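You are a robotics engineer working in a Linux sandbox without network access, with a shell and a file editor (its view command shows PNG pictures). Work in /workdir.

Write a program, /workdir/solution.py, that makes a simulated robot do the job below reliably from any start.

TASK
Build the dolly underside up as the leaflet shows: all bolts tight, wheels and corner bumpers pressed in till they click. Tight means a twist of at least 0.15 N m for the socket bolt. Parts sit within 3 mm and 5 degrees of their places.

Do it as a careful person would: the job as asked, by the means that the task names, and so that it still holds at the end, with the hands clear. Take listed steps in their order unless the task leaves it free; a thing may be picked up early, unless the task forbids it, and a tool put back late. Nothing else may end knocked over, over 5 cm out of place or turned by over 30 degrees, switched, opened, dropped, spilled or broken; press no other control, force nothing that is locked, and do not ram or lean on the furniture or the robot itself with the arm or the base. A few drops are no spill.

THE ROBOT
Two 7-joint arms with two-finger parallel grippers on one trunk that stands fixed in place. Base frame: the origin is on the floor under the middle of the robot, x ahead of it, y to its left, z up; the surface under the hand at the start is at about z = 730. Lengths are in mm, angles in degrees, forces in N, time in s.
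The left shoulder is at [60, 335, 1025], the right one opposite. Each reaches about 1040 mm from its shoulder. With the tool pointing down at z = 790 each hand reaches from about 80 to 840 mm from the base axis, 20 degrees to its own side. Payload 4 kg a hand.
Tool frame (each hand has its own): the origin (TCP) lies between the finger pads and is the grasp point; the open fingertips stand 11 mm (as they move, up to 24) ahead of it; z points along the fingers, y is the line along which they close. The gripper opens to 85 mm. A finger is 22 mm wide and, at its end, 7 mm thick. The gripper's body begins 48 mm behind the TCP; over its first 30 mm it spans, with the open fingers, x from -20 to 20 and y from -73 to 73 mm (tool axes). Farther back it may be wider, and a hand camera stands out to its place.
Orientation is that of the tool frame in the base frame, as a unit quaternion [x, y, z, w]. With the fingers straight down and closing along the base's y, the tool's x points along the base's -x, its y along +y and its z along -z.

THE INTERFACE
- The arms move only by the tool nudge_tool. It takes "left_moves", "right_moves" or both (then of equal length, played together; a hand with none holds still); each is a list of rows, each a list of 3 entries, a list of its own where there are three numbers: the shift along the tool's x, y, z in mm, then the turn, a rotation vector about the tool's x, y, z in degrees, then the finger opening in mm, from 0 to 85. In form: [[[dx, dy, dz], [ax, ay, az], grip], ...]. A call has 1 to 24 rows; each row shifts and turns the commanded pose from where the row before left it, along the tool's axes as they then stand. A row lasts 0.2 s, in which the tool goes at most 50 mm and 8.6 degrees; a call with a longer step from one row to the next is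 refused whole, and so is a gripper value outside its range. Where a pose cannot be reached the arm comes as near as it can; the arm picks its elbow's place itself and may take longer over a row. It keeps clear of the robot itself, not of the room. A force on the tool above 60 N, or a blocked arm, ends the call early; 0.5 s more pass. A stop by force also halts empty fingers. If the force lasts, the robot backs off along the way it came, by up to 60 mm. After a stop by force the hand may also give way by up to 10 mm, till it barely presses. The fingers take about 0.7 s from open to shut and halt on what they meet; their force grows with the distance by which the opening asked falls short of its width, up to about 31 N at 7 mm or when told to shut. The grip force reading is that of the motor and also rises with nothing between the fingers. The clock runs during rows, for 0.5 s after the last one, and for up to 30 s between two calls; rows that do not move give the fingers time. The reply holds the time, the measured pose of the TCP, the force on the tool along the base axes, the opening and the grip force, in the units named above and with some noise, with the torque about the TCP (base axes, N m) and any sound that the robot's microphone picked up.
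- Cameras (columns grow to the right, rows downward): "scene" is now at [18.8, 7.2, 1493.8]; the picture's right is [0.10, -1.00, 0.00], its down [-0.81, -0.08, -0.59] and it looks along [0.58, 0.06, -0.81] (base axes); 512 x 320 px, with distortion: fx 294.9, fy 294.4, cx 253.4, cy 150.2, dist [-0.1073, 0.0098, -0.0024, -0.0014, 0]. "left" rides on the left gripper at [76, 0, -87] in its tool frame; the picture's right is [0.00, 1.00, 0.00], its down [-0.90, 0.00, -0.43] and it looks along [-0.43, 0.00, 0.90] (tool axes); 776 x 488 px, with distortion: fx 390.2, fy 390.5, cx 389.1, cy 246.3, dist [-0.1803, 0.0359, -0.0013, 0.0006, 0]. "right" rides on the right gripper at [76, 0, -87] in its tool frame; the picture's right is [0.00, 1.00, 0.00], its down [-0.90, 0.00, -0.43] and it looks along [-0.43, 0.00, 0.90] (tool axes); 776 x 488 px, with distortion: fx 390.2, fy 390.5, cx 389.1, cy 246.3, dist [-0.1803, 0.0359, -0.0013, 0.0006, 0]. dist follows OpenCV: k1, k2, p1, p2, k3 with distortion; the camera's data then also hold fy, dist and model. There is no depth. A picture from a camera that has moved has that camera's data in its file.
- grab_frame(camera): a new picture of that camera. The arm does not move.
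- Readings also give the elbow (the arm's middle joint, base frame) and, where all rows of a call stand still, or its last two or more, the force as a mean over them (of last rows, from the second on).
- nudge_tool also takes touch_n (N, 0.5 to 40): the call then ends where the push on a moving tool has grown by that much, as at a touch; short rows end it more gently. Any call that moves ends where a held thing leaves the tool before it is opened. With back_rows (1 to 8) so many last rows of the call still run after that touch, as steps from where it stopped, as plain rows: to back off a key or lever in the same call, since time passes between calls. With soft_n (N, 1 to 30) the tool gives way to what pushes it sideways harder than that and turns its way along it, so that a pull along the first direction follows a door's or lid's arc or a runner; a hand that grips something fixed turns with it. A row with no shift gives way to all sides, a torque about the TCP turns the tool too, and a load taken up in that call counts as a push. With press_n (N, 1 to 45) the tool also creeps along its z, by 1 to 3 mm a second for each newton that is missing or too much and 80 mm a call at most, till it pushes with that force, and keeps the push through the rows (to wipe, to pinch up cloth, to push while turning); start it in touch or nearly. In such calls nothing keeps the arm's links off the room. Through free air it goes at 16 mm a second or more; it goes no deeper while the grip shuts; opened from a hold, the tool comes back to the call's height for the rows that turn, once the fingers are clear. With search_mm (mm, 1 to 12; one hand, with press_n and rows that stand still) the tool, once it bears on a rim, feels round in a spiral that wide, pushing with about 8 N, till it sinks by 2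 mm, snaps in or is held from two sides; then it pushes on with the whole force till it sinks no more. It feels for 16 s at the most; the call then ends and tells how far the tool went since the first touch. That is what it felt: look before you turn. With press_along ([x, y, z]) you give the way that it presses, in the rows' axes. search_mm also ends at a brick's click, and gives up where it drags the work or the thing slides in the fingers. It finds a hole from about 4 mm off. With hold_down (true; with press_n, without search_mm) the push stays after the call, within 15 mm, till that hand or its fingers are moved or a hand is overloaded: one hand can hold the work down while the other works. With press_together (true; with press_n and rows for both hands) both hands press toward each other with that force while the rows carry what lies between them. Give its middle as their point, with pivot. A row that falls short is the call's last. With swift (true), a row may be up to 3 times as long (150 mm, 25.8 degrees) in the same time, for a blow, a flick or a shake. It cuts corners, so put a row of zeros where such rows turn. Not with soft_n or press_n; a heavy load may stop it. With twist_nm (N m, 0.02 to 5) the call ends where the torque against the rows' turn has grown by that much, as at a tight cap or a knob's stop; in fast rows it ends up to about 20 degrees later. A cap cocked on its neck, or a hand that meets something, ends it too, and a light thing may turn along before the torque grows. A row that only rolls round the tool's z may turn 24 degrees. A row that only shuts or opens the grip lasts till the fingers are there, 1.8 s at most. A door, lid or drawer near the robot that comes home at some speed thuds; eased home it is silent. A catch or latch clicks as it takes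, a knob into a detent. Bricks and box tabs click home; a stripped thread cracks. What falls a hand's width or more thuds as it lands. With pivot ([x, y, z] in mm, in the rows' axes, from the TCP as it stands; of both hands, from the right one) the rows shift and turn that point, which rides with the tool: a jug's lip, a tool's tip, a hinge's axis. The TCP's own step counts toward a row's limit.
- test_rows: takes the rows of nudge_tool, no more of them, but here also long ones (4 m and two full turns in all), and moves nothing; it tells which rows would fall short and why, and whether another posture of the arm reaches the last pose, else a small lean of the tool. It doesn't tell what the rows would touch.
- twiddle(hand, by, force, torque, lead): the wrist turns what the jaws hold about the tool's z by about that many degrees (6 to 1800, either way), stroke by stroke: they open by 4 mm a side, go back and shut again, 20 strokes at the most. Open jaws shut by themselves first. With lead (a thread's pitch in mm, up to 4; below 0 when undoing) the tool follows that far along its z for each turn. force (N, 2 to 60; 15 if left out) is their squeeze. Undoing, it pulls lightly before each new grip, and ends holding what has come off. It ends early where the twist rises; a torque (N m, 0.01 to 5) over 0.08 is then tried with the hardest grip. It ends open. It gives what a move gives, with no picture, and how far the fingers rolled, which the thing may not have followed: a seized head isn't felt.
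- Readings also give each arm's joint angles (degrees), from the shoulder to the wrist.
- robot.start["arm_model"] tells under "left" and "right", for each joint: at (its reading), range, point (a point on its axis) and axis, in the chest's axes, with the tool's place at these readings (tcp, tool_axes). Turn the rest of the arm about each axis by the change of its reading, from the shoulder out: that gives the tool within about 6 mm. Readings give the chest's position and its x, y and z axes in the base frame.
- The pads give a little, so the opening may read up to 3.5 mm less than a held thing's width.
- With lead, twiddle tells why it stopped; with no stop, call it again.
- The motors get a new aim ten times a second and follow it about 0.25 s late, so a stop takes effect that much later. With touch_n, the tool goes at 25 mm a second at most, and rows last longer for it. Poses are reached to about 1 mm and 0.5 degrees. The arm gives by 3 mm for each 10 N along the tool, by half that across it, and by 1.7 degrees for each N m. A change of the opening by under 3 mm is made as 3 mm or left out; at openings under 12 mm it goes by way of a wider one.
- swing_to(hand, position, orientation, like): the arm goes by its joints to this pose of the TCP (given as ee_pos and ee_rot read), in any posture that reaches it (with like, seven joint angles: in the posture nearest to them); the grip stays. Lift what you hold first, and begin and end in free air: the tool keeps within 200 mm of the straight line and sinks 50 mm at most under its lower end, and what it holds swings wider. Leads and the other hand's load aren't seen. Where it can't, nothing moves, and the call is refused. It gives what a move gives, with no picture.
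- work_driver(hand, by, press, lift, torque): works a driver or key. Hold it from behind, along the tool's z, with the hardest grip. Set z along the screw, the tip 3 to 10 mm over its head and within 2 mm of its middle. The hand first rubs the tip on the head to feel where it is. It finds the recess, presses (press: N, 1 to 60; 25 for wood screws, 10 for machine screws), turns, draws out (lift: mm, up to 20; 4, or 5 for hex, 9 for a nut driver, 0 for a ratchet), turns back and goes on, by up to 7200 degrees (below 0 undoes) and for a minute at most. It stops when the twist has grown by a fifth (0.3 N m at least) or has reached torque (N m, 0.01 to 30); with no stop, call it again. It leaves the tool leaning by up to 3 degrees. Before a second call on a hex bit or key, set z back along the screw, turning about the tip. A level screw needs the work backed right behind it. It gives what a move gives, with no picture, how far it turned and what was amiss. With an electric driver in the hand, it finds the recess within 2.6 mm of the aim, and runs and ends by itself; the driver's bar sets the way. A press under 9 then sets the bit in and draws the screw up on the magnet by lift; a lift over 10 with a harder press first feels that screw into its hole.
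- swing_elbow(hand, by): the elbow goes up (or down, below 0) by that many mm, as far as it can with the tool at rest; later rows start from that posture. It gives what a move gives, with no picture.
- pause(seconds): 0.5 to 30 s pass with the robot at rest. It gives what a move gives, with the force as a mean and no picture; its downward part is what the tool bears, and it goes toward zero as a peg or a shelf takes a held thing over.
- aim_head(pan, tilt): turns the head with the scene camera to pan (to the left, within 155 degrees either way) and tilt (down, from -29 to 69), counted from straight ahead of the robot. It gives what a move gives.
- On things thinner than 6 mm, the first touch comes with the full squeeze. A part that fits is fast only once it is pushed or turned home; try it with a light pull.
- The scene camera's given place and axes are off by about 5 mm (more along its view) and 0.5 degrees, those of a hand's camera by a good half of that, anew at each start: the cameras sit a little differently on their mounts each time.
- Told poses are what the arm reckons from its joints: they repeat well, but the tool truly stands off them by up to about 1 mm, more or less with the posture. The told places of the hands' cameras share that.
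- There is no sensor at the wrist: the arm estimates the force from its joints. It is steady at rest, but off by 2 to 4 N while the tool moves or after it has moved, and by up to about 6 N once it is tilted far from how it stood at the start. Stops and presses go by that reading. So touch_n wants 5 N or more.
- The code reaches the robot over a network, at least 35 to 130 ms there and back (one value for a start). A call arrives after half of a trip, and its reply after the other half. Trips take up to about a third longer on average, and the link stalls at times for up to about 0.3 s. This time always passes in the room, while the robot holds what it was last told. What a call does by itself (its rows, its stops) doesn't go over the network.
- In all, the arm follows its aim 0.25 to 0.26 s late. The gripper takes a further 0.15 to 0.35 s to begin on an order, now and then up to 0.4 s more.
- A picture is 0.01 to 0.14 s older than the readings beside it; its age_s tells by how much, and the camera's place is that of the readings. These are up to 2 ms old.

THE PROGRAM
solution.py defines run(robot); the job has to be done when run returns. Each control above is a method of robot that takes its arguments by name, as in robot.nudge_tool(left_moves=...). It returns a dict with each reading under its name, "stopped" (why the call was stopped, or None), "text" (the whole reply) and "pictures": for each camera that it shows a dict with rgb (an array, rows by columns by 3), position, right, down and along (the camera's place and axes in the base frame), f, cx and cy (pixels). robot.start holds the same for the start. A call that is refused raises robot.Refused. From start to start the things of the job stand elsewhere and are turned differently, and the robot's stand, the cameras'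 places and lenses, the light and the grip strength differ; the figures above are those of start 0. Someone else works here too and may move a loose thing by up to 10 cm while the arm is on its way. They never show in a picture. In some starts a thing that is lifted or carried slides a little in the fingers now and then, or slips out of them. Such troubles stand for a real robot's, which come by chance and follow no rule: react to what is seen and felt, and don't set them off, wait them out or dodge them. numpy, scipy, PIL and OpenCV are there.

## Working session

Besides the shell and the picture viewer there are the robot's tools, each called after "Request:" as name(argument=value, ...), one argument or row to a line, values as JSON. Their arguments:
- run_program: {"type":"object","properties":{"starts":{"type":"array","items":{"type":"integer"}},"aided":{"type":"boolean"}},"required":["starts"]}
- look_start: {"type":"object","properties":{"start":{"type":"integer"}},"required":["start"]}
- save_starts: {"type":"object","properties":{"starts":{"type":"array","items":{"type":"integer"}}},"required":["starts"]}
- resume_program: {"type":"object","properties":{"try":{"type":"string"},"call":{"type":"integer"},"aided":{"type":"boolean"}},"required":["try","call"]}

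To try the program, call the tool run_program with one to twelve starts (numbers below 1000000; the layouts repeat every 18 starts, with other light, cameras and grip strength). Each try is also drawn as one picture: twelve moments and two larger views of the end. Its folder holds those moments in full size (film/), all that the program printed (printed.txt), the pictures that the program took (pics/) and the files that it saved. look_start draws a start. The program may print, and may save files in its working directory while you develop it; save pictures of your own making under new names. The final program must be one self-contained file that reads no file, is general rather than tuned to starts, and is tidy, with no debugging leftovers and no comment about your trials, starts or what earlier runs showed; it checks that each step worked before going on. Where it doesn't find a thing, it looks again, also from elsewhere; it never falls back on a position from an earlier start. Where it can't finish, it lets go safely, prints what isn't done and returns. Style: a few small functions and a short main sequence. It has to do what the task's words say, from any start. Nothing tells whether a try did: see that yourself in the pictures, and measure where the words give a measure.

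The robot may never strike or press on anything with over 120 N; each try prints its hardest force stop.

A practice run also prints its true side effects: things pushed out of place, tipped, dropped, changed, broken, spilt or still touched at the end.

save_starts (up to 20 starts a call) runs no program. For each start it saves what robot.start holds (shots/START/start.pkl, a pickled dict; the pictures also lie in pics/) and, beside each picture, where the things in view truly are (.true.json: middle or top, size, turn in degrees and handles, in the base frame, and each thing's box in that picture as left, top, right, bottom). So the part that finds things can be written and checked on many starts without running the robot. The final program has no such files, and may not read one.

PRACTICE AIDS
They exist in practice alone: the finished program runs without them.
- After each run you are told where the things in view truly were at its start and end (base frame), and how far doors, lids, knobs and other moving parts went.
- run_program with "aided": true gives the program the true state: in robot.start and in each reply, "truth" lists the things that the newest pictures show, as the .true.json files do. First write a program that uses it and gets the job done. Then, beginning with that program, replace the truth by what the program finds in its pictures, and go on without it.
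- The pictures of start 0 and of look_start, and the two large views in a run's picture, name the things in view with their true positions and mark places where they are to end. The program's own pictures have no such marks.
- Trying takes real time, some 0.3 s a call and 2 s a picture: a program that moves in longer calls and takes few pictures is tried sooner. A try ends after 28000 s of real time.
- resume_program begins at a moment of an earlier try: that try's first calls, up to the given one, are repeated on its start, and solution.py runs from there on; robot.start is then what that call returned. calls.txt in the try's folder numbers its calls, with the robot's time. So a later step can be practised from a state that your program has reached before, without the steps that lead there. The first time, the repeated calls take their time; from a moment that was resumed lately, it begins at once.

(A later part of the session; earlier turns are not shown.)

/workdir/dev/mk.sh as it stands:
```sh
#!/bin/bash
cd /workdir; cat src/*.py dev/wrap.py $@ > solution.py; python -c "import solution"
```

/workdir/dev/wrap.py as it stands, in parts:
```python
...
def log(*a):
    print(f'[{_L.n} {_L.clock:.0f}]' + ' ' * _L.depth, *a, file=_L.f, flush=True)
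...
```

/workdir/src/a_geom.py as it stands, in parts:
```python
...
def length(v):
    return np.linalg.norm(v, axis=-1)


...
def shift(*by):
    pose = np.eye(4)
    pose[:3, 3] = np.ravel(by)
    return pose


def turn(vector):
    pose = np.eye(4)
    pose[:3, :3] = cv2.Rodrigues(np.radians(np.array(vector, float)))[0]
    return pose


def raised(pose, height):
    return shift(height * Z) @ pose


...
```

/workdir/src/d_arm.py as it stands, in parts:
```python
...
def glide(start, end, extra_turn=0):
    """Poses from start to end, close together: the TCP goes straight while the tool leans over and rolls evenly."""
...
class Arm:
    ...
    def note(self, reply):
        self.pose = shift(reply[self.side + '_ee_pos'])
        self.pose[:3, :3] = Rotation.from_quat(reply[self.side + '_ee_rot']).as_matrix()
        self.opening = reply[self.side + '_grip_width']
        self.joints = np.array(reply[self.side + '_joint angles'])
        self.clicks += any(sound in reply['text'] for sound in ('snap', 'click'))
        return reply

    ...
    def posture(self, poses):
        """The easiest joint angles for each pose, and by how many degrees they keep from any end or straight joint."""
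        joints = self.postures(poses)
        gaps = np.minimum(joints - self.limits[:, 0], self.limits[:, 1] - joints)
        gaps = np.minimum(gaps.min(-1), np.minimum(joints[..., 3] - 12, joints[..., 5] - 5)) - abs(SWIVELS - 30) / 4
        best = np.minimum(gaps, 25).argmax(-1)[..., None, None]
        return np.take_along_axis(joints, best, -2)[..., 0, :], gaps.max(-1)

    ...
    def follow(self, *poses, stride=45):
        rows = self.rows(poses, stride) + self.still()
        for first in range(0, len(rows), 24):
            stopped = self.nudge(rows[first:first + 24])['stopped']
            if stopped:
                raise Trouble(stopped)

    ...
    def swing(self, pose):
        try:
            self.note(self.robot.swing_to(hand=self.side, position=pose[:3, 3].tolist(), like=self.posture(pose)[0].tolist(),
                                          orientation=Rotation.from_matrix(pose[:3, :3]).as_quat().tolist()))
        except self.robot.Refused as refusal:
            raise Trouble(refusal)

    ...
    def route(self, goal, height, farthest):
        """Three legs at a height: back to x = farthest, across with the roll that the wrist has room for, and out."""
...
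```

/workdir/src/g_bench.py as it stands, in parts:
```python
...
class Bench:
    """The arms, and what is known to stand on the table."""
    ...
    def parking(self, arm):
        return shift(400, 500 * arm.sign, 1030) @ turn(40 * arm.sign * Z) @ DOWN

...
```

```bash
cd /workdir; cat > dev/x1.py <<'E'
def _go(robot):
    bench=Bench(robot); L,R=bench.arms
    L.swing(bench.parking(L))
    def tr(tag,f):
        try: f(); log('OK',tag,R.pose[:3,3],R.joints); return True
        except (Trouble,robot.Refused) as t: log('NO',tag,t); return False
    def sw(pose,like):
        k={} if like is None else {'like':list(map(float,like))}
        R.note(robot.swing_to(hand='right',position=pose[:3,3].tolist(),orientation=Rotation.from_matrix(pose[:3,:3]).as_quat().tolist(),**k))
    P=bench.parking(R); p0,j0=R.pose,R.joints
    log(j0,R.posture(P),R.posture(p0))
    def back():
        if length(R.joints-j0)>20: tr('back',lambda:sw(p0,j0))
    for tag,f in [('plain',lambda:R.swing(P)),('again',lambda:R.swing(P)),('here',lambda:R.swing(R.pose)),('up',lambda:R.swing(raised(P,60))),('down',lambda:R.swing(raised(P,-60))),
                  ('out',lambda:R.swing(shift(80,0,0)@P)),('roll-',lambda:R.swing(P@turn(-40*Z))),('roll+',lambda:R.swing(P@turn(60*Z))),('roll++',lambda:R.swing(P@turn(150*Z))),('nolike',lambda:sw(P,None))]:
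        if tr(tag,f):
            if tag!='plain': tr(' then',lambda:R.swing(P))
            back()
    def glide_then():
        R.follow(*glide(R.pose,P)[::3]); log('glided',R.joints); R.swing(P)
    tr('glide',glide_then); back()
    def unwind():
        legs=R.route(P,1030,np.inf); R.follow(*[p for leg in legs for p in leg[::3]]); log('routed',R.joints); R.swing(P)
    tr('route',unwind)
_run=_go
E
dev/mk.sh dev/x1.py
```

```text
(no output)
```

Request:
run_program(
  starts=[23,905],
)

```text
start 23: the program ran to its end; ended at 342 s after 35 calls; force stops 0; side effects: none; picture: runs/020_start23/film.png
truly, at the start (base frame, mm): castor fork middle [441.0, 219.0, 764.0], turned 72.0 degrees; castor fork middle [368.0, 52.0, 764.0], turned 6.0 degrees; castor fork middle [736.0, 266.0, 752.0], turned -18.0 degrees; castor fork middle [631.0, 266.0, 764.0], turned -86.0 degrees; socket bolt middle [550.0, -427.0, 747.0], turned 65.0 degrees; castor wheel middle [524.0, 267.0, 759.0], turned -114.0 degrees; corner bumper middle [388.0, -259.0, 750.0], turned -13.0 degrees; socket bolt middle [464.0, -356.0, 747.0], turned 50.0 degrees; castor wheel middle [357.0, 200.0, 759.0], turned -78.0 degrees; corner bumper middle [347.0, -103.0, 750.0], turned -175.0 degrees; socket bolt middle [619.0, -361.0, 747.0], turned -5.0 degrees; castor wheel middle [465.0, 386.0, 759.0], turned 116.0 degrees; corner bumper middle [591.0, -432.0, 750.0], turned -4.0 degrees; socket bolt middle [355.0, -388.0, 747.0], turned -8.0 degrees; castor wheel middle [659.0, 444.0, 759.0], turned 40.0 degrees; corner bumper middle [504.0, -419.0, 750.0], turned -107.0 degrees
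truly, at the end (base frame, mm): castor fork middle [441.0, 219.0, 764.0], turned 72.0 degrees; castor fork middle [368.0, 52.0, 764.0], turned 6.0 degrees; castor fork middle [736.0, 266.0, 752.0], turned -18.0 degrees; castor fork middle [631.0, 266.0, 764.0], turned -86.0 degrees; socket bolt middle [550.0, -427.0, 747.0], turned 65.0 degrees; castor wheel middle [524.0, 267.0, 759.0], turned -114.0 degrees; corner bumper middle [388.0, -259.0, 750.0], turned -13.0 degrees; socket bolt middle [464.0, -356.0, 747.0], turned 50.0 degrees; castor wheel middle [357.0, 200.0, 759.0], turned -78.0 degrees; corner bumper middle [347.0, -103.0, 750.0], turned -175.0 degrees; socket bolt middle [619.0, -361.0, 747.0], turned -5.0 degrees; castor wheel middle [465.0, 386.0, 759.0], turned 116.0 degrees; corner bumper middle [591.0, -432.0, 750.0], turned -4.0 degrees; socket bolt middle [355.0, -388.0, 747.0], turned -8.0 degrees; castor wheel middle [659.0, 444.0, 759.0], turned 40.0 degrees; corner bumper middle [504.0, -419.0, 750.0], turned -107.0 degrees
clock 342 calls 35 cpu 1 real 277

start 905: the program ran to its end; ended at 362 s after 36 calls; force stops 0; side effects: none; picture: runs/020_start905/film.png
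truly, at the start (base frame, mm): castor fork middle [441.0, 219.0, 764.0], turned 72.0 degrees; castor fork middle [368.0, 52.0, 764.0], turned 6.0 degrees; castor fork middle [736.0, 266.0, 752.0], turned -18.0 degrees; castor fork middle [631.0, 266.0, 764.0], turned -86.0 degrees; socket bolt middle [550.0, -427.0, 747.0], turned 65.0 degrees; castor wheel middle [524.0, 267.0, 759.0], turned -114.0 degrees; corner bumper middle [388.0, -259.0, 750.0], turned -13.0 degrees; socket bolt middle [464.0, -356.0, 747.0], turned 50.0 degrees; castor wheel middle [357.0, 200.0, 759.0], turned -78.0 degrees; corner bumper middle [347.0, -103.0, 750.0], turned -175.0 degrees; socket bolt middle [619.0, -361.0, 747.0], turned -5.0 degrees; castor wheel middle [465.0, 386.0, 759.0], turned 116.0 degrees; corner bumper middle [591.0, -432.0, 750.0], turned -4.0 degrees; socket bolt middle [355.0, -388.0, 747.0], turned -8.0 degrees; castor wheel middle [659.0, 444.0, 759.0], turned 40.0 degrees; corner bumper middle [504.0, -419.0, 750.0], turned -107.0 degrees
truly, at the end (base frame, mm): castor fork middle [441.0, 219.0, 764.0], turned 72.0 degrees; castor fork middle [368.0, 52.0, 764.0], turned 6.0 degrees; castor fork middle [736.0, 266.0, 752.0], turned -18.0 degrees; castor fork middle [631.0, 266.0, 764.0], turned -86.0 degrees; socket bolt middle [550.0, -427.0, 747.0], turned 65.0 degrees; castor wheel middle [524.0, 267.0, 759.0], turned -114.0 degrees; corner bumper middle [388.0, -259.0, 750.0], turned -13.0 degrees; socket bolt middle [464.0, -356.0, 747.0], turned 50.0 degrees; castor wheel middle [357.0, 200.0, 759.0], turned -78.0 degrees; corner bumper middle [347.0, -103.0, 750.0], turned -175.0 degrees; socket bolt middle [619.0, -361.0, 747.0], turned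 -5.0 degrees; castor wheel middle [465.0, 386.0, 759.0], turned 116.0 degrees; corner bumper middle [591.0, -432.0, 750.0], turned -4.0 degrees; socket bolt middle [355.0, -388.0, 747.0], turned -8.0 degrees; castor wheel middle [659.0, 444.0, 759.0], turned 40.0 degrees; corner bumper middle [504.0, -419.0, 750.0], turned -107.0 degrees
clock 362 calls 36 cpu 1 real 297
```

```bash
cd /workdir; for r in runs/019_*; do echo $r; grep -vE "swing_to" $r/log.txt | cut -c1-230; done
```

```text
runs/019_*grep: runs/019_*/log.txt: No such file or directory
```

```bash
cd /workdir; ls runs | tail; for s in 23 905; do echo == $s; grep -v swing_to runs/020_start$s/log.txt | head -60; done; cat dev/x1.py
```

```text
018_start26
018_start27
018_start28
018_start30
018_start31
018_start32
018_start33
018_start35
020_start23
020_start905
== 23
[1 5] [  32.1   28.    66.4   81.2  -25.6   87.  -146.9] (array([-79.3,  23.4, -74.8,  97.8,  23.2,  76.8, 140.2]), np.float64(34.775105757925076)) (array([-51.6,  37.4, -82.1,  80.4,  37.1,  92.8, 153.8]), np.float64(16.201711518210942))
[2 5] NO plain it found no way there; nothing moved
[3 20] OK again [ 400.  -500.6 1029.9] [-76.6  26.3 -72.7  95.4  25.5  77.5 139.8]
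[4 21] OK  then [ 400.  -500.5 1029.9] [-76.6  26.3 -72.7  95.4  25.5  77.5 139.7]
[5 36] OK back [ 503.3 -396.  1066. ] [  31.3   27.3   64.8   81.1  -24.8   86.8 -147.4]
[6 52] OK here [ 503.3 -395.9 1066.1] [-49.5  39.3 -80.   77.8  38.3  93.1 155. ]
[7 54] OK  then [ 399.7 -499.9 1030.5] [-76.8  26.1 -73.1  95.7  25.7  77.3 139.7]
[8 69] OK back [ 503.7 -395.5 1065.3] [  31.2   27.5   64.5   81.   -24.6   86.8 -148. ]
[9 84] OK up [ 399.7 -500.  1089.9] [-76.8  23.2 -73.7  86.5  22.4  87.1 143.1]
[10 86] OK  then [ 400.4 -500.1 1029.6] [-76.   26.3 -72.3  95.4  25.7  77.7 139.5]
[11 101] OK back [ 503.2 -396.1 1065.4] [  31.6   27.6   65.4   81.2  -25.    86.8 -147.2]
[12 116] OK down [ 400.3 -500.3  970. ] [-72.1  28.1 -65.5 103.   27.7  67.3 137.7]
[13 117] OK  then [ 399.5 -500.1 1030.6] [-76.5  26.1 -72.6  95.5  25.5  77.5 139.5]
[14 132] OK back [ 503.8 -396.1 1065.5] [  31.2   27.3   64.7   81.2  -24.8   86.6 -147.4]
[15 147] OK out [ 480.5 -500.  1029.5] [-55.9  30.8 -55.9  82.2  25.3  80.6 139.3]
[16 149] OK  then [ 399.7 -499.5 1030.3] [-76.3  26.2 -72.9  95.5  25.9  77.7 139.3]
[17 164] OK back [ 503.4 -395.4 1065.7] [  31.5   27.6   65.3   81.1  -25.2   87.  -147. ]
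[18 169] OK roll- [ 399.9 -500.3 1029.4] [ -52.6   13.8  -32.3   96.2    7.5   72.2 -161.3]
[19 185] OK  then [ 399.8 -500.3 1029.4] [-76.6  26.4 -73.1  95.6  25.9  77.6 139.4]
[20 200] OK back [ 504.  -395.9 1066. ] [  31.7   27.5   65.2   81.2  -24.9   86.6 -147.3]
[21 212] OK roll+ [ 400.1 -499.6 1030.2] [-75.5  24.7 -70.   95.6  24.   76.6  81.3]
[22 216] OK  then [ 400.1 -499.5 1030.3] [-76.6  26.2 -72.8  95.5  25.5  77.4 139.7]
[23 231] OK back [ 503.6 -396.  1065.2] [  31.    27.5   64.7   81.   -24.9   87.  -147.3]
[24 239] OK roll++ [ 399.8 -500.  1030.1] [-75.1  24.4 -69.   95.5  23.2  76.5  -7.8]
[25 247] OK  then [ 399.6 -499.9 1030. ] [-76.9  26.3 -73.3  95.7  25.8  77.4 139.4]
[26 262] OK back [ 503.8 -396.2 1065.5] [  31.6   27.5   65.1   81.2  -24.8   86.6 -147.5]
[27 264] OK nolike [ 399.6 -500.5 1030. ] [  31.    28.4   87.2   98.8  -28.9   81.  -159.2]
[28 279] OK  then [ 399.9 -500.1 1029.9] [-76.1  26.2 -72.3  95.3  25.5  77.7 139.6]
[29 294] OK back [ 503.7 -396.1 1065.3] [  31.1   27.5   64.6   81.   -24.8   86.8 -147.5]
[30 297] glided [  30.5   24.8   82.5   99.   -25.5   78.6 -163.7]
[31 313] OK glide [ 400.5 -499.9 1029.5] [-75.9  26.  -72.   95.5  25.5  77.4 139.4]
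[32 328] OK back [ 503.5 -395.3 1065.5] [  31.8   27.8   65.6   81.   -25.    87.  -147.5]
[34 337] routed [-20.6  11.    7.9  97.3  -1.9  71.7 168.9]
[35 342] OK route [ 400.6 -500.3 1030.3] [-76.7  26.3 -72.8  95.4  25.5  77.4 139.8]
== 905
[1 5] [  42.    31.3   81.    95.4  -31.3   80.8 -136.8] (array([-79.5,  23.4, -74.9,  97.8,  23.2,  76.9, 140.3]), np.float64(34.668614991837586)) (array([-59.3,  37.9, -86.9,  94.4,  38.1,  84.6, 149.1]), np.float64(20.92251947393268))
[2 19] OK plain [ 400.1 -500.1 1030.1] [-76.2  25.9 -72.   95.4  25.2  77.4 139.9]
[3 34] OK back [ 463.6 -395.1 1017.9] [  42.2   30.5   80.1   95.6  -30.5   80.  -137.6]
[4 49] OK again [ 399.9 -499.7 1030. ] [-76.5  26.2 -72.7  95.5  25.6  77.6 139.5]
[5 49] OK  then [ 399.9 -499.8 1030.1] [-76.4  26.2 -72.7  95.5  25.6  77.6 139.5]
[6 64] OK back [ 464.3 -394.9 1017.5] [  41.6   31.    80.1   95.1  -30.9   80.7 -137.4]
[7 79] OK here [ 464.1 -394.5 1017.4] [-56.4  39.5 -83.5  91.9  39.3  84.7 150.1]
[8 81] OK  then [ 399.9 -500.1 1030.4] [-76.6  26.4 -73.1  95.4  25.8  77.8 139.3]
[9 95] OK back [ 463.6 -394.6 1017.7] [  41.5   30.6   79.6   95.2  -30.6   80.5 -137.6]
[10 110] OK up [ 400.2 -500.  1090.1] [-77.1  23.6 -74.4  86.4  22.6  87.2 143. ]
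[11 112] OK  then [ 400.3 -499.7 1029.8] [-76.1  26.1 -72.1  95.3  25.2  77.5 140.1]
[12 126] OK back [ 463.8 -394.5 1017.9] [  41.4   30.6   79.4   95.1  -30.4   80.6 -137.8]
[13 140] OK down [ 400.1 -500.4  970.2] [-72.3  28.3 -65.9 103.   28.   67.4 137.4]
[14 142] OK  then [ 400.  -499.6 1030.3] [-76.4  26.4 -72.9  95.4  25.8  77.7 139.2]
[15 156] OK back [ 463.8 -394.4 1018.2] [  41.9   30.7   80.1   95.3  -30.8   80.5 -137.5]
[16 171] OK out [ 480.  -500.2 1029.6] [-55.6  30.3 -55.   82.3  24.6  80.2 140. ]
[17 173] OK  then [ 399.7 -500.2 1030.4] [-76.7  26.3 -72.8  95.4  25.5  77.6 139.7]
[18 187] OK back [ 463.5 -394.8 1018.1] [  41.7   30.4   79.6   95.3  -30.3   80.2 -137.9]
[19 193] OK roll- [ 400.  -500.  1030.3] [ -52.8   13.8  -32.4   96.     7.4   72.4 -161.1]
[20 209] OK  then [ 399.8 -500.2 1030.5] [-76.5  26.5 -73.2  95.4  26.1  77.9 139.4]
[21 223] OK back [ 464.  -394.6 1017.5] [  42.    30.6   79.9   95.5  -30.6   80.1 -137.6]
[22 235] OK roll+ [ 400.1 -499.9 1029.7] [-75.3  24.7 -69.7  95.6  23.8  76.6  81.4]
[23 239] OK  then [ 400.6 -499.8 1030.3] [-76.8  26.5 -73.3  95.5  25.8  77.6 139.4]
[24 253] OK back [ 463.9 -394.8 1017.8] [  41.9   31.    80.3   95.3  -30.9   80.6 -137.2]
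[25 261] OK roll++ [ 400.  -500.1 1030. ] [-74.7  24.2 -68.4  95.3  23.   76.6  -7.5]
[26 269] OK  then [ 400.2 -499.7 1030.3] [-76.7  26.5 -73.3  95.4  25.8  77.6 139.3]
[27 284] OK back [ 463.9 -395.  1017.9] [  41.8   31.    80.3   95.2  -30.9   80.6 -137.3]
[28 286] OK nolike [ 399.5 -499.9 1029.9] [  31.4   32.    92.    98.9  -32.6   83.6 -154.9]
[29 301] OK  then [ 400.  -500.1 1030.2] [-76.6  26.4 -73.1  95.5  25.9  77.6 139.5]
[30 316] OK back [ 463.8 -395.3 1017.7] [  41.8   30.8   80.3   95.4  -31.    80.4 -137.2]
[31 318] glided [  31.8   32.2   92.3   98.8  -32.4   83.7 -155.5]
[32 333] OK glide [ 400.1 -499.6 1030.6] [-76.4  26.  -72.7  95.6  25.6  77.4 139.7]
[33 348] OK back [ 463.4 -394.8 1017.7] [  41.7   30.5   79.7   95.4  -30.5   80.3 -137.5]
[35 357] routed [-12.3  11.1  17.8  97.6  -3.7  71.9 170.7]
[36 362] OK route [ 399.5 -500.3 1029.8] [-76.6  26.4 -72.9  95.5  25.7  77.7 139.8]
def _go(robot):
    bench=Bench(robot); L,R=bench.arms
    L.swing(bench.parking(L))
    def tr(tag,f):
        try: f(); log('OK',tag,R.pose[:3,3],R.joints); return True
        except (Trouble,robot.Refused) as t: log('NO',tag,t); return False
    def sw(pose,like):
        k={} if like is None else {'like':list(map(float,like))}
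        R.note(robot.swing_to(hand='right',position=pose[:3,3].tolist(),orientation=Rotation.from_matrix(pose[:3,:3]).as_quat().tolist(),**k))
    P=bench.parking(R); p0,j0=R.pose,R.joints
    log(j0,R.posture(P),R.posture(p0))
    def back():
        if length(R.joints-j0)>20: tr('back',lambda:sw(p0,j0))
    for tag,f in [('plain',lambda:R.swing(P)),('again',lambda:R.swing(P)),('here',lambda:R.swing(R.pose)),('up',lambda:R.swing(raised(P,60))),('down',lambda:R.swing(raised(P,-60))),
                  ('out',lambda:R.swing(shift(80,0,0)@P)),('roll-',lambda:R.swing(P@turn(-40*Z))),('roll+',lambda:R.swing(P@turn(60*Z))),('roll++',lambda:R.swing(P@turn(150*Z))),('nolike',lambda:sw(P,None))]:
        if tr(tag,f):
            if tag!='plain': tr(' then',lambda:R.swing(P))
            back()
    def glide_then():
        R.follow(*glide(R.pose,P)[::3]); log('glided',R.joints); R.swing(P)
    tr('glide',glide_then); back()
    def unwind():
        legs=R.route(P,1030,np.inf); R.follow(*[p for leg in legs for p in leg[::3]]); log('routed',R.joints); R.swing(P)
    tr('route',unwind)
_run=_go
```

```bash
cd /workdir; wc -l src/*; cat src/a_*.py src/b_*.py src/c_*.py
```

```text
  173 src/a_geom.py
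   83 src/b_parts.py
  137 src/c_view.py
  150 src/d_arm.py
   66 src/e_kinds.py
  123 src/f_find.py
  187 src/g_bench.py
  111 src/h_plan.py
  299 src/i_steps.py
 1329 total
"""Builds the dolly as its leaflet shows: forks, bolts, wheels, then corner bumpers.

Lengths are in mm and angles in degrees. A pose is a 4x4 matrix, in the base frame unless told otherwise.
"""
import itertools
from collections import namedtuple

import cv2
import numpy as np
from scipy.spatial import ConvexHull
from scipy.spatial.transform import Rotation

X, Y, Z = np.eye(3)
WIDE = 20.0


class Trouble(Exception):
    """A step has not worked; the caller may look again and retry."""


# ---------------------------------------------------------------- geometry

def unit(v):
    return v / np.maximum(np.linalg.norm(v, axis=-1, keepdims=True), 1e-9)


def length(v):
    return np.linalg.norm(v, axis=-1)


def angle(a, b):
    return np.degrees(np.arccos(np.clip(unit(a) @ unit(b), -1, 1)))


def shift(*by):
    pose = np.eye(4)
    pose[:3, 3] = np.ravel(by)
    return pose


def turn(vector):
    pose = np.eye(4)
    pose[:3, :3] = cv2.Rodrigues(np.radians(np.array(vector, float)))[0]
    return pose


def raised(pose, height):
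    return shift(height * Z) @ pose


def turn_of(pose):
    return Rotation.from_matrix(pose[..., :3, :3]).as_rotvec(degrees=True)


def frame(origin, z, y=None):
    """The pose at origin with the given z axis and a y axis as near to y as can be."""
    z = unit(np.array(z, float))
    x = unit(np.cross(np.eye(3)[np.argmin(abs(z))] if y is None else y, z))
    pose = shift(origin)
    pose[:3, :3] = np.c_[x, np.cross(z, x), z]
    return pose


def inverse(pose):
    return np.linalg.inv(pose)


def carry(pose, points):
    return np.asarray(points, float) @ np.swapaxes(pose[..., :3, :3], -1, -2) + (
        pose[:3, 3] if pose.ndim == 2 else pose[..., None, :3, 3])


def nudged(pose, step):
    """The pose shifted by step[:3] and turned about its own origin by step[3:]."""
    out = turn(step[3:]) @ pose
    out[:3, 3] = pose[:3, 3] + step[:3]
    return out


def step_between(a, b):
    return np.r_[b[:3, 3] - a[:3, 3], turn_of(b @ inverse(a))]


def ring(radius, z, centre=(0, 0), corners=32):
    a = np.arange(corners) * 2 * np.pi / corners
    return np.c_[centre[0] + radius * np.cos(a), centre[1] + radius * np.sin(a), np.full(corners, z)]


def box(x, y, z):
    return np.array(list(itertools.product(x, y, z)), float)


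def lathe(*profile, centre=(0, 0)):
    return np.vstack([ring(radius, z, centre) for radius, z in profile])


def slab(half_x, half_y, radius, z):
    corners = box((radius - half_x, half_x - radius), (radius - half_y, half_y - radius), z)
    return (corners[:, None] + ring(radius, 0, corners=12)).reshape(-1, 3)


def rim(points, facing):
    """Edge rows (start, end, two face normals) for the rim of a recess; points run anticlockwise."""
    ends = np.roll(points, -1, 0)
    up = np.tile(facing, (len(points), 1))
    return np.stack([points, ends, up, unit(np.cross(Z, ends - points))], 1)


class Shape:
    """A rigid body made of convex pieces, with the edges that a camera can see of it."""

    def __init__(self, *pieces, rims=()):
        self.corners = np.vstack(pieces)
        self.pieces, self.planes, edges = pieces, [], list(rims)
        bevels = unit(np.delete(box(*[(-1, 0, 1)] * 3), 13, 0))
        for points in pieces:
            hull = ConvexHull(points)
            planes = np.vstack([hull.equations, np.c_[bevels, -(points @ bevels.T).max(0)]])
            self.planes.append(np.unique(planes.round(4), axis=0))
            normals = hull.equations[:, :3]
            edges.append([[*points[np.delete(hull.simplices[i], k)], normals[i], normals[j]]
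                          for i, row in enumerate(hull.neighbors) for k, j in enumerate(row)
                          if i < j and normals[i] @ normals[j] < 0.9999])
        self.edges = np.concatenate(edges)
        dots = np.linspace(self.edges[:, 0], self.edges[:, 1], 7).reshape(-1, 3)
        self.balls = np.pad(dots[np.unique(dots // 6, axis=0, return_index=True)[1]], ((0, 0), (0, 1)))
        self.middle = (self.corners.min(0) + self.corners.max(0)) / 2
        self.radius = length(self.corners - self.middle).max()

    def gaps(self, centres, radii):
        """How far balls stay clear of the body, up to WIDE; below zero where they cut into it."""
        gaps = np.full(len(centres), WIDE)
        for points, planes in zip(self.pieces, self.planes):
            near = np.maximum(points.min(0) - centres, centres - points.max(0)).max(1) - radii < gaps
            gaps[near] = np.minimum(gaps[near], (centres[near] @ planes[:, :3].T + planes[:, 3]).max(1) - radii[near])
        return gaps

    def hides(self, points, eye, grown=-0.15):
        """Which points the body, grown by so much, hides from an eye."""
        hidden = np.zeros(len(points), bool)
        for planes in self.planes:
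            near = points @ planes[:, :3].T + planes[:, 3] - grown
            rate = planes[:, :3] @ eye + planes[:, 3] - grown - near
            cut = -near / np.where(abs(rate) < 1e-9, 1e-9, rate)
            enter = np.where(rate < 0, cut, 0).max(1).clip(0)
            hidden |= enter < np.where(rate >= 0, cut, 1).min(1)
        return hidden

    def outline(self, eye, spacing, creases=True):
        """Points and tangents along the edges seen from an eye in the body's own frame."""
        start, end, first, second = np.moveaxis(self.edges, 1, 0)
        front = [np.sum(normal * (eye - start), 1) > 0 for normal in (first, second)]
        sharp = np.sum(first * second, 1) < (0.5 if creases else -2)
        seen = (front[0] != front[1]) | (front[0] & sharp)
        start, along = start[seen], (end - start)[seen]
        total = np.r_[0, np.cumsum(length(along))]
        marks = np.arange(spacing / 2, total[-1], spacing)
        index = np.searchsorted(total, marks) - 1
        tangents = unit(along[index])
        points = start[index] + tangents * (marks - total[index])[:, None]
        free = ~self.hides(points, eye)
        return points[free], tangents[free]


class Thing:
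    """A shape at a pose; blur is how far off that may be."""

    def __init__(self, shape, pose, blur=0.8):
        self.shape, self.pose, self.blur = shape, pose, blur

    @property
    def middle(self):
        return carry(self.pose, self.shape.middle)


# ---------------------------------------------------------------- what the kit and the hand look like

CORNERS = [(1, -1), (1, 1), (-1, -1), (-1, 1)]
POCKET, PIN, POCKET_DEPTH, PIN_HEIGHT = np.array([58, 86]), np.array([98, 143]), 5, 15
DECK_THICK, MAT_THICK = 18, 12
PLATE, FORK_HOLE, FORK_EARS, EAR_TOP, AXLE_SEAT = 5, 27, -19, 44, 34
HEAD, SHANK, THREAD, PITCH = 8, 16, 7, 1.25


def fork_shape():
    """Origin under the plate's middle, x toward the bolt hole, z up along the ears."""
    def level(xs, ys, z):
        return box(FORK_EARS + np.array(xs), ys, [z])

    pieces, slot = [slab(40.6, 21.8, 2.7, (0, PLATE))], 30
    for ys in ((11.7, 15.4), (-11.7, -15.4)):
        pieces.append(np.vstack([level((-18.8, 18.8), ys, PLATE), level((-13.8, 13.8), ys, slot)]))
        for s in (1, -1):
            pieces.append(np.vstack([level((4.5 * s, 13.8 * s), ys, slot), level([4.5 * s], ys, EAR_TOP - 3),
                                     level((6 * s, 11 * s), ys, EAR_TOP)]))
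    shape = Shape(*pieces, rims=[rim(ring(4.6, PLATE, (FORK_HOLE, 0)), Z)])
    shape.edges = shape.edges[(shape.edges[:, :2, 2] != slot).any(1)]
    return shape


def deck_shape():
    """Origin in the middle of the upper face, y along its length."""
    rims, pins = [], []
    for corner in CORNERS:
        x, y = POCKET * corner
        rims.append(rim(np.array([[x + 22.8 * a, y + 41.8 * b, 0] for a, b in ((1, 1), (-1, 1), (-1, -1), (1, -1))]), Z))
        hole = rim(ring(4, -POCKET_DEPTH, (x, y - FORK_HOLE * corner[1])), Z)
        hole[:, 3] = -Z
        rims.append(hole)
        pins.append(lathe((5, 0), (5, PIN_HEIGHT - 1), (4, PIN_HEIGHT), centre=PIN * corner))
    return Shape(slab(110, 155, 12, (-DECK_THICK, 0)), *pins, rims=rims)


def round_rims(radius, height):
    return [rim(ring(radius, s * height), s * Z) for s in (1, -1)]


DECK, FORK = deck_shape(), fork_shape()
BOLT = Shape(lathe((6.5, 0), (6.5, HEAD - 0.6), (5.9, HEAD)), lathe((3.9, 0), (3.9, 1 - SHANK), (2.9, -SHANK)))
WHEEL = Shape(lathe((23, -10), (25, -8.2), (25, 8.2), (23, 10)), lathe((3.8, -16.3), (3.8, 16.3)), rims=round_rims(17, 10))
BUMPER = Shape(lathe((16, -8), (18, -6), (18, 6), (16, 8)), rims=round_rims(5, 8))

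TABLE_TOP, MAT_TOP = -DECK_THICK - MAT_THICK, -DECK_THICK
TABLE = Shape(box((-240, 500), (-650, 650), (-70, TABLE_TOP)), box((-225, 145), (-450, 450), (TABLE_TOP, MAT_TOP)))
JIG = Shape(box((-122, 122), (-70, 70), (MAT_TOP, -8)), box((-50, 50), (-167, 167), (MAT_TOP, -8)),
            box((-148, 22), (-228.5, -202), (MAT_TOP, -4)), box((79, 111), (-251, -219), (MAT_TOP, 80)),
            box((80, 110), (-282, -188), (75, 108)),
            *[box((x - 11, x + 11), (y, y + 7), (MAT_TOP, -13)) for x in (-140, -68, 4, 76) for y in (363, 400)])
BARE_MAT = box(np.arange(-215, 136, 10), np.arange(-440, 441, 10), [MAT_TOP])
BARE_MAT = BARE_MAT[(abs(BARE_MAT[:, :2]) > (130, 180)).any(1)]
LEAFLET = Shape(np.vstack([box((150, 400), (-300, 230), [TABLE_TOP]), box((220, 400), (-300, 230), [260])]))


def fingertip(opening):
    """How far the fingertips stand ahead of the TCP."""
    return 57.2 * np.sqrt(1 - ((opening / 2 - 5) / 57.2) ** 2) - 32.9


def chain(start, end, radius, count):
    return np.c_[np.linspace(start, end, count), np.full(count, radius)]


def hand_balls(opening):
    """Balls (x, y, z, radius) that fill the fingers, gripper, cameras and wrist, in the tool frame."""
    y, tip = opening / 2, fingertip(opening)
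    knuckle = (54 + opening / 25, -64 - opening / 4)
    side = [chain((x, y + 3.5, tip - 3.5), (x, y + 3.5, tip - 34), 3.5, 7) for x in (-7.5, -2.5, 2.5, 7.5)]
    side += [chain((x, y + 1, tip - 1), (x, y + 6, tip - 1), 1, 2) for x in (-10, 10)]
    side += [chain((x, y + 9, tip - 10), (x, y + 11, tip - 36), 5, 5) for x in (-3, 3)]
    for x in (-7, 7):
        side += [chain((x, y + 21, tip - 48), (x, *knuckle), 12, 5),
                 chain((1.5 * x, y + 7, tip - 46), (1.5 * x, 15, -72), 9, 5)]
    side += [chain((0, 22, -68), (0, 24, -90), 23, 2), chain((35, 30, -150), (52, 30, -150), 20, 2)]
    side = np.vstack(side)
    return np.vstack([side, side * (1, -1, 1, 1), [(0, 0, -70, 22), (52, 0, -150, 20), (80, 0, -95, 25)],
                      chain((0, 0, -118), (0, 0, -330), 45, 7)])


# ---------------------------------------------------------------- pictures

OPPONENT = np.array([[1 / 3, 1 / 3, 1 / 3], [-0.8, 1.6, -0.8], [0.8, 0, -0.8]], np.float32)
FAINT = 0.04


def sample(image, pixels):
    pixels = pixels.astype(np.float32)
    return cv2.remap(image, pixels[..., 0], pixels[..., 1], cv2.INTER_CUBIC, borderMode=cv2.BORDER_REPLICATE)


class View:
    """A picture with its camera's pose and, from a hand camera, the hand that stands in the way."""

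    def __init__(self, picture, arm=None):
        self.rgb, self.mat = picture['rgb'], None
        self.told = self.pose = frame(picture['position'], picture['along'], picture['down'])
        self.matrix = np.array([[picture['f'], 0, picture['cx']], [0, picture['fy'], picture['cy']], [0, 0, 1]])
        self.dist = np.array(picture['dist'], float)
        colours = self.rgb.astype(np.float32) @ OPPONENT.T
        self.colours = np.dstack([cv2.GaussianBlur(colours[..., 0], (0, 0), 0.6),
                                  cv2.GaussianBlur(colours[..., 1:], (0, 0), 1.0)])
        self.free = np.zeros(self.rgb.shape[:2], np.uint8)
        self.free[3:-3, 3:-3] = 1
        if arm:
            self.pose = self.told @ arm.lens_error
            self.tool = self.told @ inverse(arm.lens)
            self.opening = arm.opening
            for *centre, radius in hand_balls(arm.opening):
                centre = carry(self.tool, centre)
                if (centre - self.eye) @ self.pose[:3, 2] > 50:
                    spot = self.pixels(centre).astype(int).tolist()
                    cv2.circle(self.free, spot, int((radius + 1.2) / self.grain(centre)) + 1, 0, -1)

    @property
    def eye(self):
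        return self.pose[:3, 3]

    def grain(self, point):
        """The size of a pixel at that point."""
        return length(point - self.eye) / self.matrix[0, 0]

    def pixels(self, points):
        local = (points - self.eye) @ self.pose[:3, :3]
        x, y = (local[..., i] / np.maximum(local[..., 2], 1) for i in (0, 1))
        square = np.minimum(x * x + y * y, 3)
        k1, k2, p1, p2, k3 = self.dist
        bend = 1 + square * (k1 + square * (k2 + square * k3))
        bent = np.stack([x * bend + 2 * p1 * x * y + p2 * (square + 2 * x * x),
                         y * bend + 2 * p2 * x * y + p1 * (square + 2 * y * y)], -1)
        return bent * np.diag(self.matrix)[:2] + self.matrix[:2, 2]

    def shows(self, pixels):
        u, v = np.moveaxis(np.clip(pixels, 0, np.array(self.free.shape[::-1]) - 1).astype(int), -1, 0)
        return self.free[v, u] > 0

    def sees(self, points):
        return self.shows(self.pixels(points)) & ((points - self.eye) @ self.pose[:3, 2] > 30)

    def logs(self, pixels):
        return np.log((sample(self.colours, pixels) @ np.linalg.inv(OPPONENT).T).clip(0) + 6)

    def tinted(self, pixels, colour):
        """Which pixels pass a test of lightness, redness and blueness, all reckoned against the mat."""
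        logs = self.logs(pixels) - self.mat
        return colour(logs.mean(-1), logs[..., 0] - logs[..., 1], logs[..., 2] - logs[..., 1])

    def edges(self, pixels, normals, reach):
        """For each pixel, the places along its normal where the colour changes, and how surely it does."""
        offsets = np.arange(-reach - 1, reach + 1.1, 0.5)
        lines = pixels[:, None] + offsets[:, None] * normals[:, None]
        colours = sum(sample(self.colours, lines + side * normals[:, None, ::-1] * (1, -1)) for side in (-1, 0, 1)) / 3
        change = length(colours[:, 2:] - colours[:, :-2])
        before, here, after = change[:, :-2], change[:, 1:-1], change[:, 2:]
        places = offsets[2:-2] + 0.25 * (before - after) / np.minimum(before - 2 * here + after, -1e-6)
        peaks = (here > before) & (here >= after) & self.shows(lines[:, 2:-2])
        return np.where(peaks, places, 0), peaks * here ** 2 / (here ** 2 + (FAINT * (colours[:, 2:-2, 0] + 20)) ** 2)

    def outline(self, shape, pose, others=(), spacing=3):
        """The shape's edge points in sight (in its own frame), with their pixels and normals in the picture."""
        spacing = max(spacing * self.grain(carry(pose, shape.middle)), shape.radius / 80)
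        points, tangents = shape.outline(carry(inverse(pose), self.eye), spacing)
        placed = carry(pose, points)
        pixels = self.pixels(placed)
        seen = self.sees(placed)
        for other in others:
            back = inverse(other.pose)
            seen[seen] = ~other.shape.hides(carry(back, placed[seen]), carry(back, self.eye), other.blur)
        along = unit(self.pixels(carry(pose, points + tangents / 5)) - pixels)
        return points[seen], pixels[seen], along[seen, ::-1] * (1, -1)


def fit(shape, views, model, slack, reach, others=()):
    """Lays the shape's edges on those in the views.

    model(step, view) gives the shape's pose, slack how far each entry of step may be from zero, and reach how
    far off (mm) the edges may lie. Returns the step and the share of the outline that the views bear out.
    """
    step = np.zeros(len(slack))
    for narrowing in (1, 0.6, 0.3, 0.1, 0):
        rates, places, surenesses, widths = [], [], [], []
        for view in views:
            pose = model(step, view)
            points, pixels, normals = view.outline(shape, pose, others)
            if len(points):
                width = min(1.5 + narrowing * reach / view.grain(carry(pose, points).mean(0)), 14)
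                found = view.edges(pixels, normals, 14 * narrowing + 2)
                moved = [view.pixels(carry(model(step + tiny, view), points)) for tiny in np.eye(len(step)) / 100]
                rates.append(100 * np.sum((moved - pixels) * normals, -1).T)
                places.append(found[0]), surenesses.append(found[1]), widths.append(np.full(len(points), width))
        if sum(map(len, rates)) < 12:
            return step, 0
        rates, places, surenesses, widths = map(np.concatenate, (rates, places, surenesses, widths))
        change, stiffness = np.zeros(len(step)), np.diag(1 / np.square(slack))
        for share in (0.8, 0.7, 0.6, 0.5, 0.4):
            support = surenesses * np.exp(-0.5 * ((places - (rates @ change)[:, None]) / (share * widths[:, None])) ** 2)
            weighted = rates.T * support.max(1) / (share * widths) ** 2 / 4
            nearest = places[np.arange(len(places)), support.argmax(1)]
            change = np.linalg.solve(weighted @ rates + stiffness, weighted @ nearest - stiffness @ step)
        step += change
    return step, support.max(1).mean()


def locate(shape, pose, views, slack, others=(), axes=np.eye(4)):
    """The shape's pose as the views show it, and how well it fits.

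    slack tells how far that may be from the given pose: in mm along, and in degrees about, the axes.
    """
    middle = inverse(axes) @ pose @ shift(shape.middle)

    def model(step, _):
        return axes @ nudged(middle, step) @ shift(-shape.middle)

    step, match = fit(shape, views, model, slack, min(max(slack[:3]) + max(slack[3:]) / 10, 8), others)
    return model(step, None), match
```

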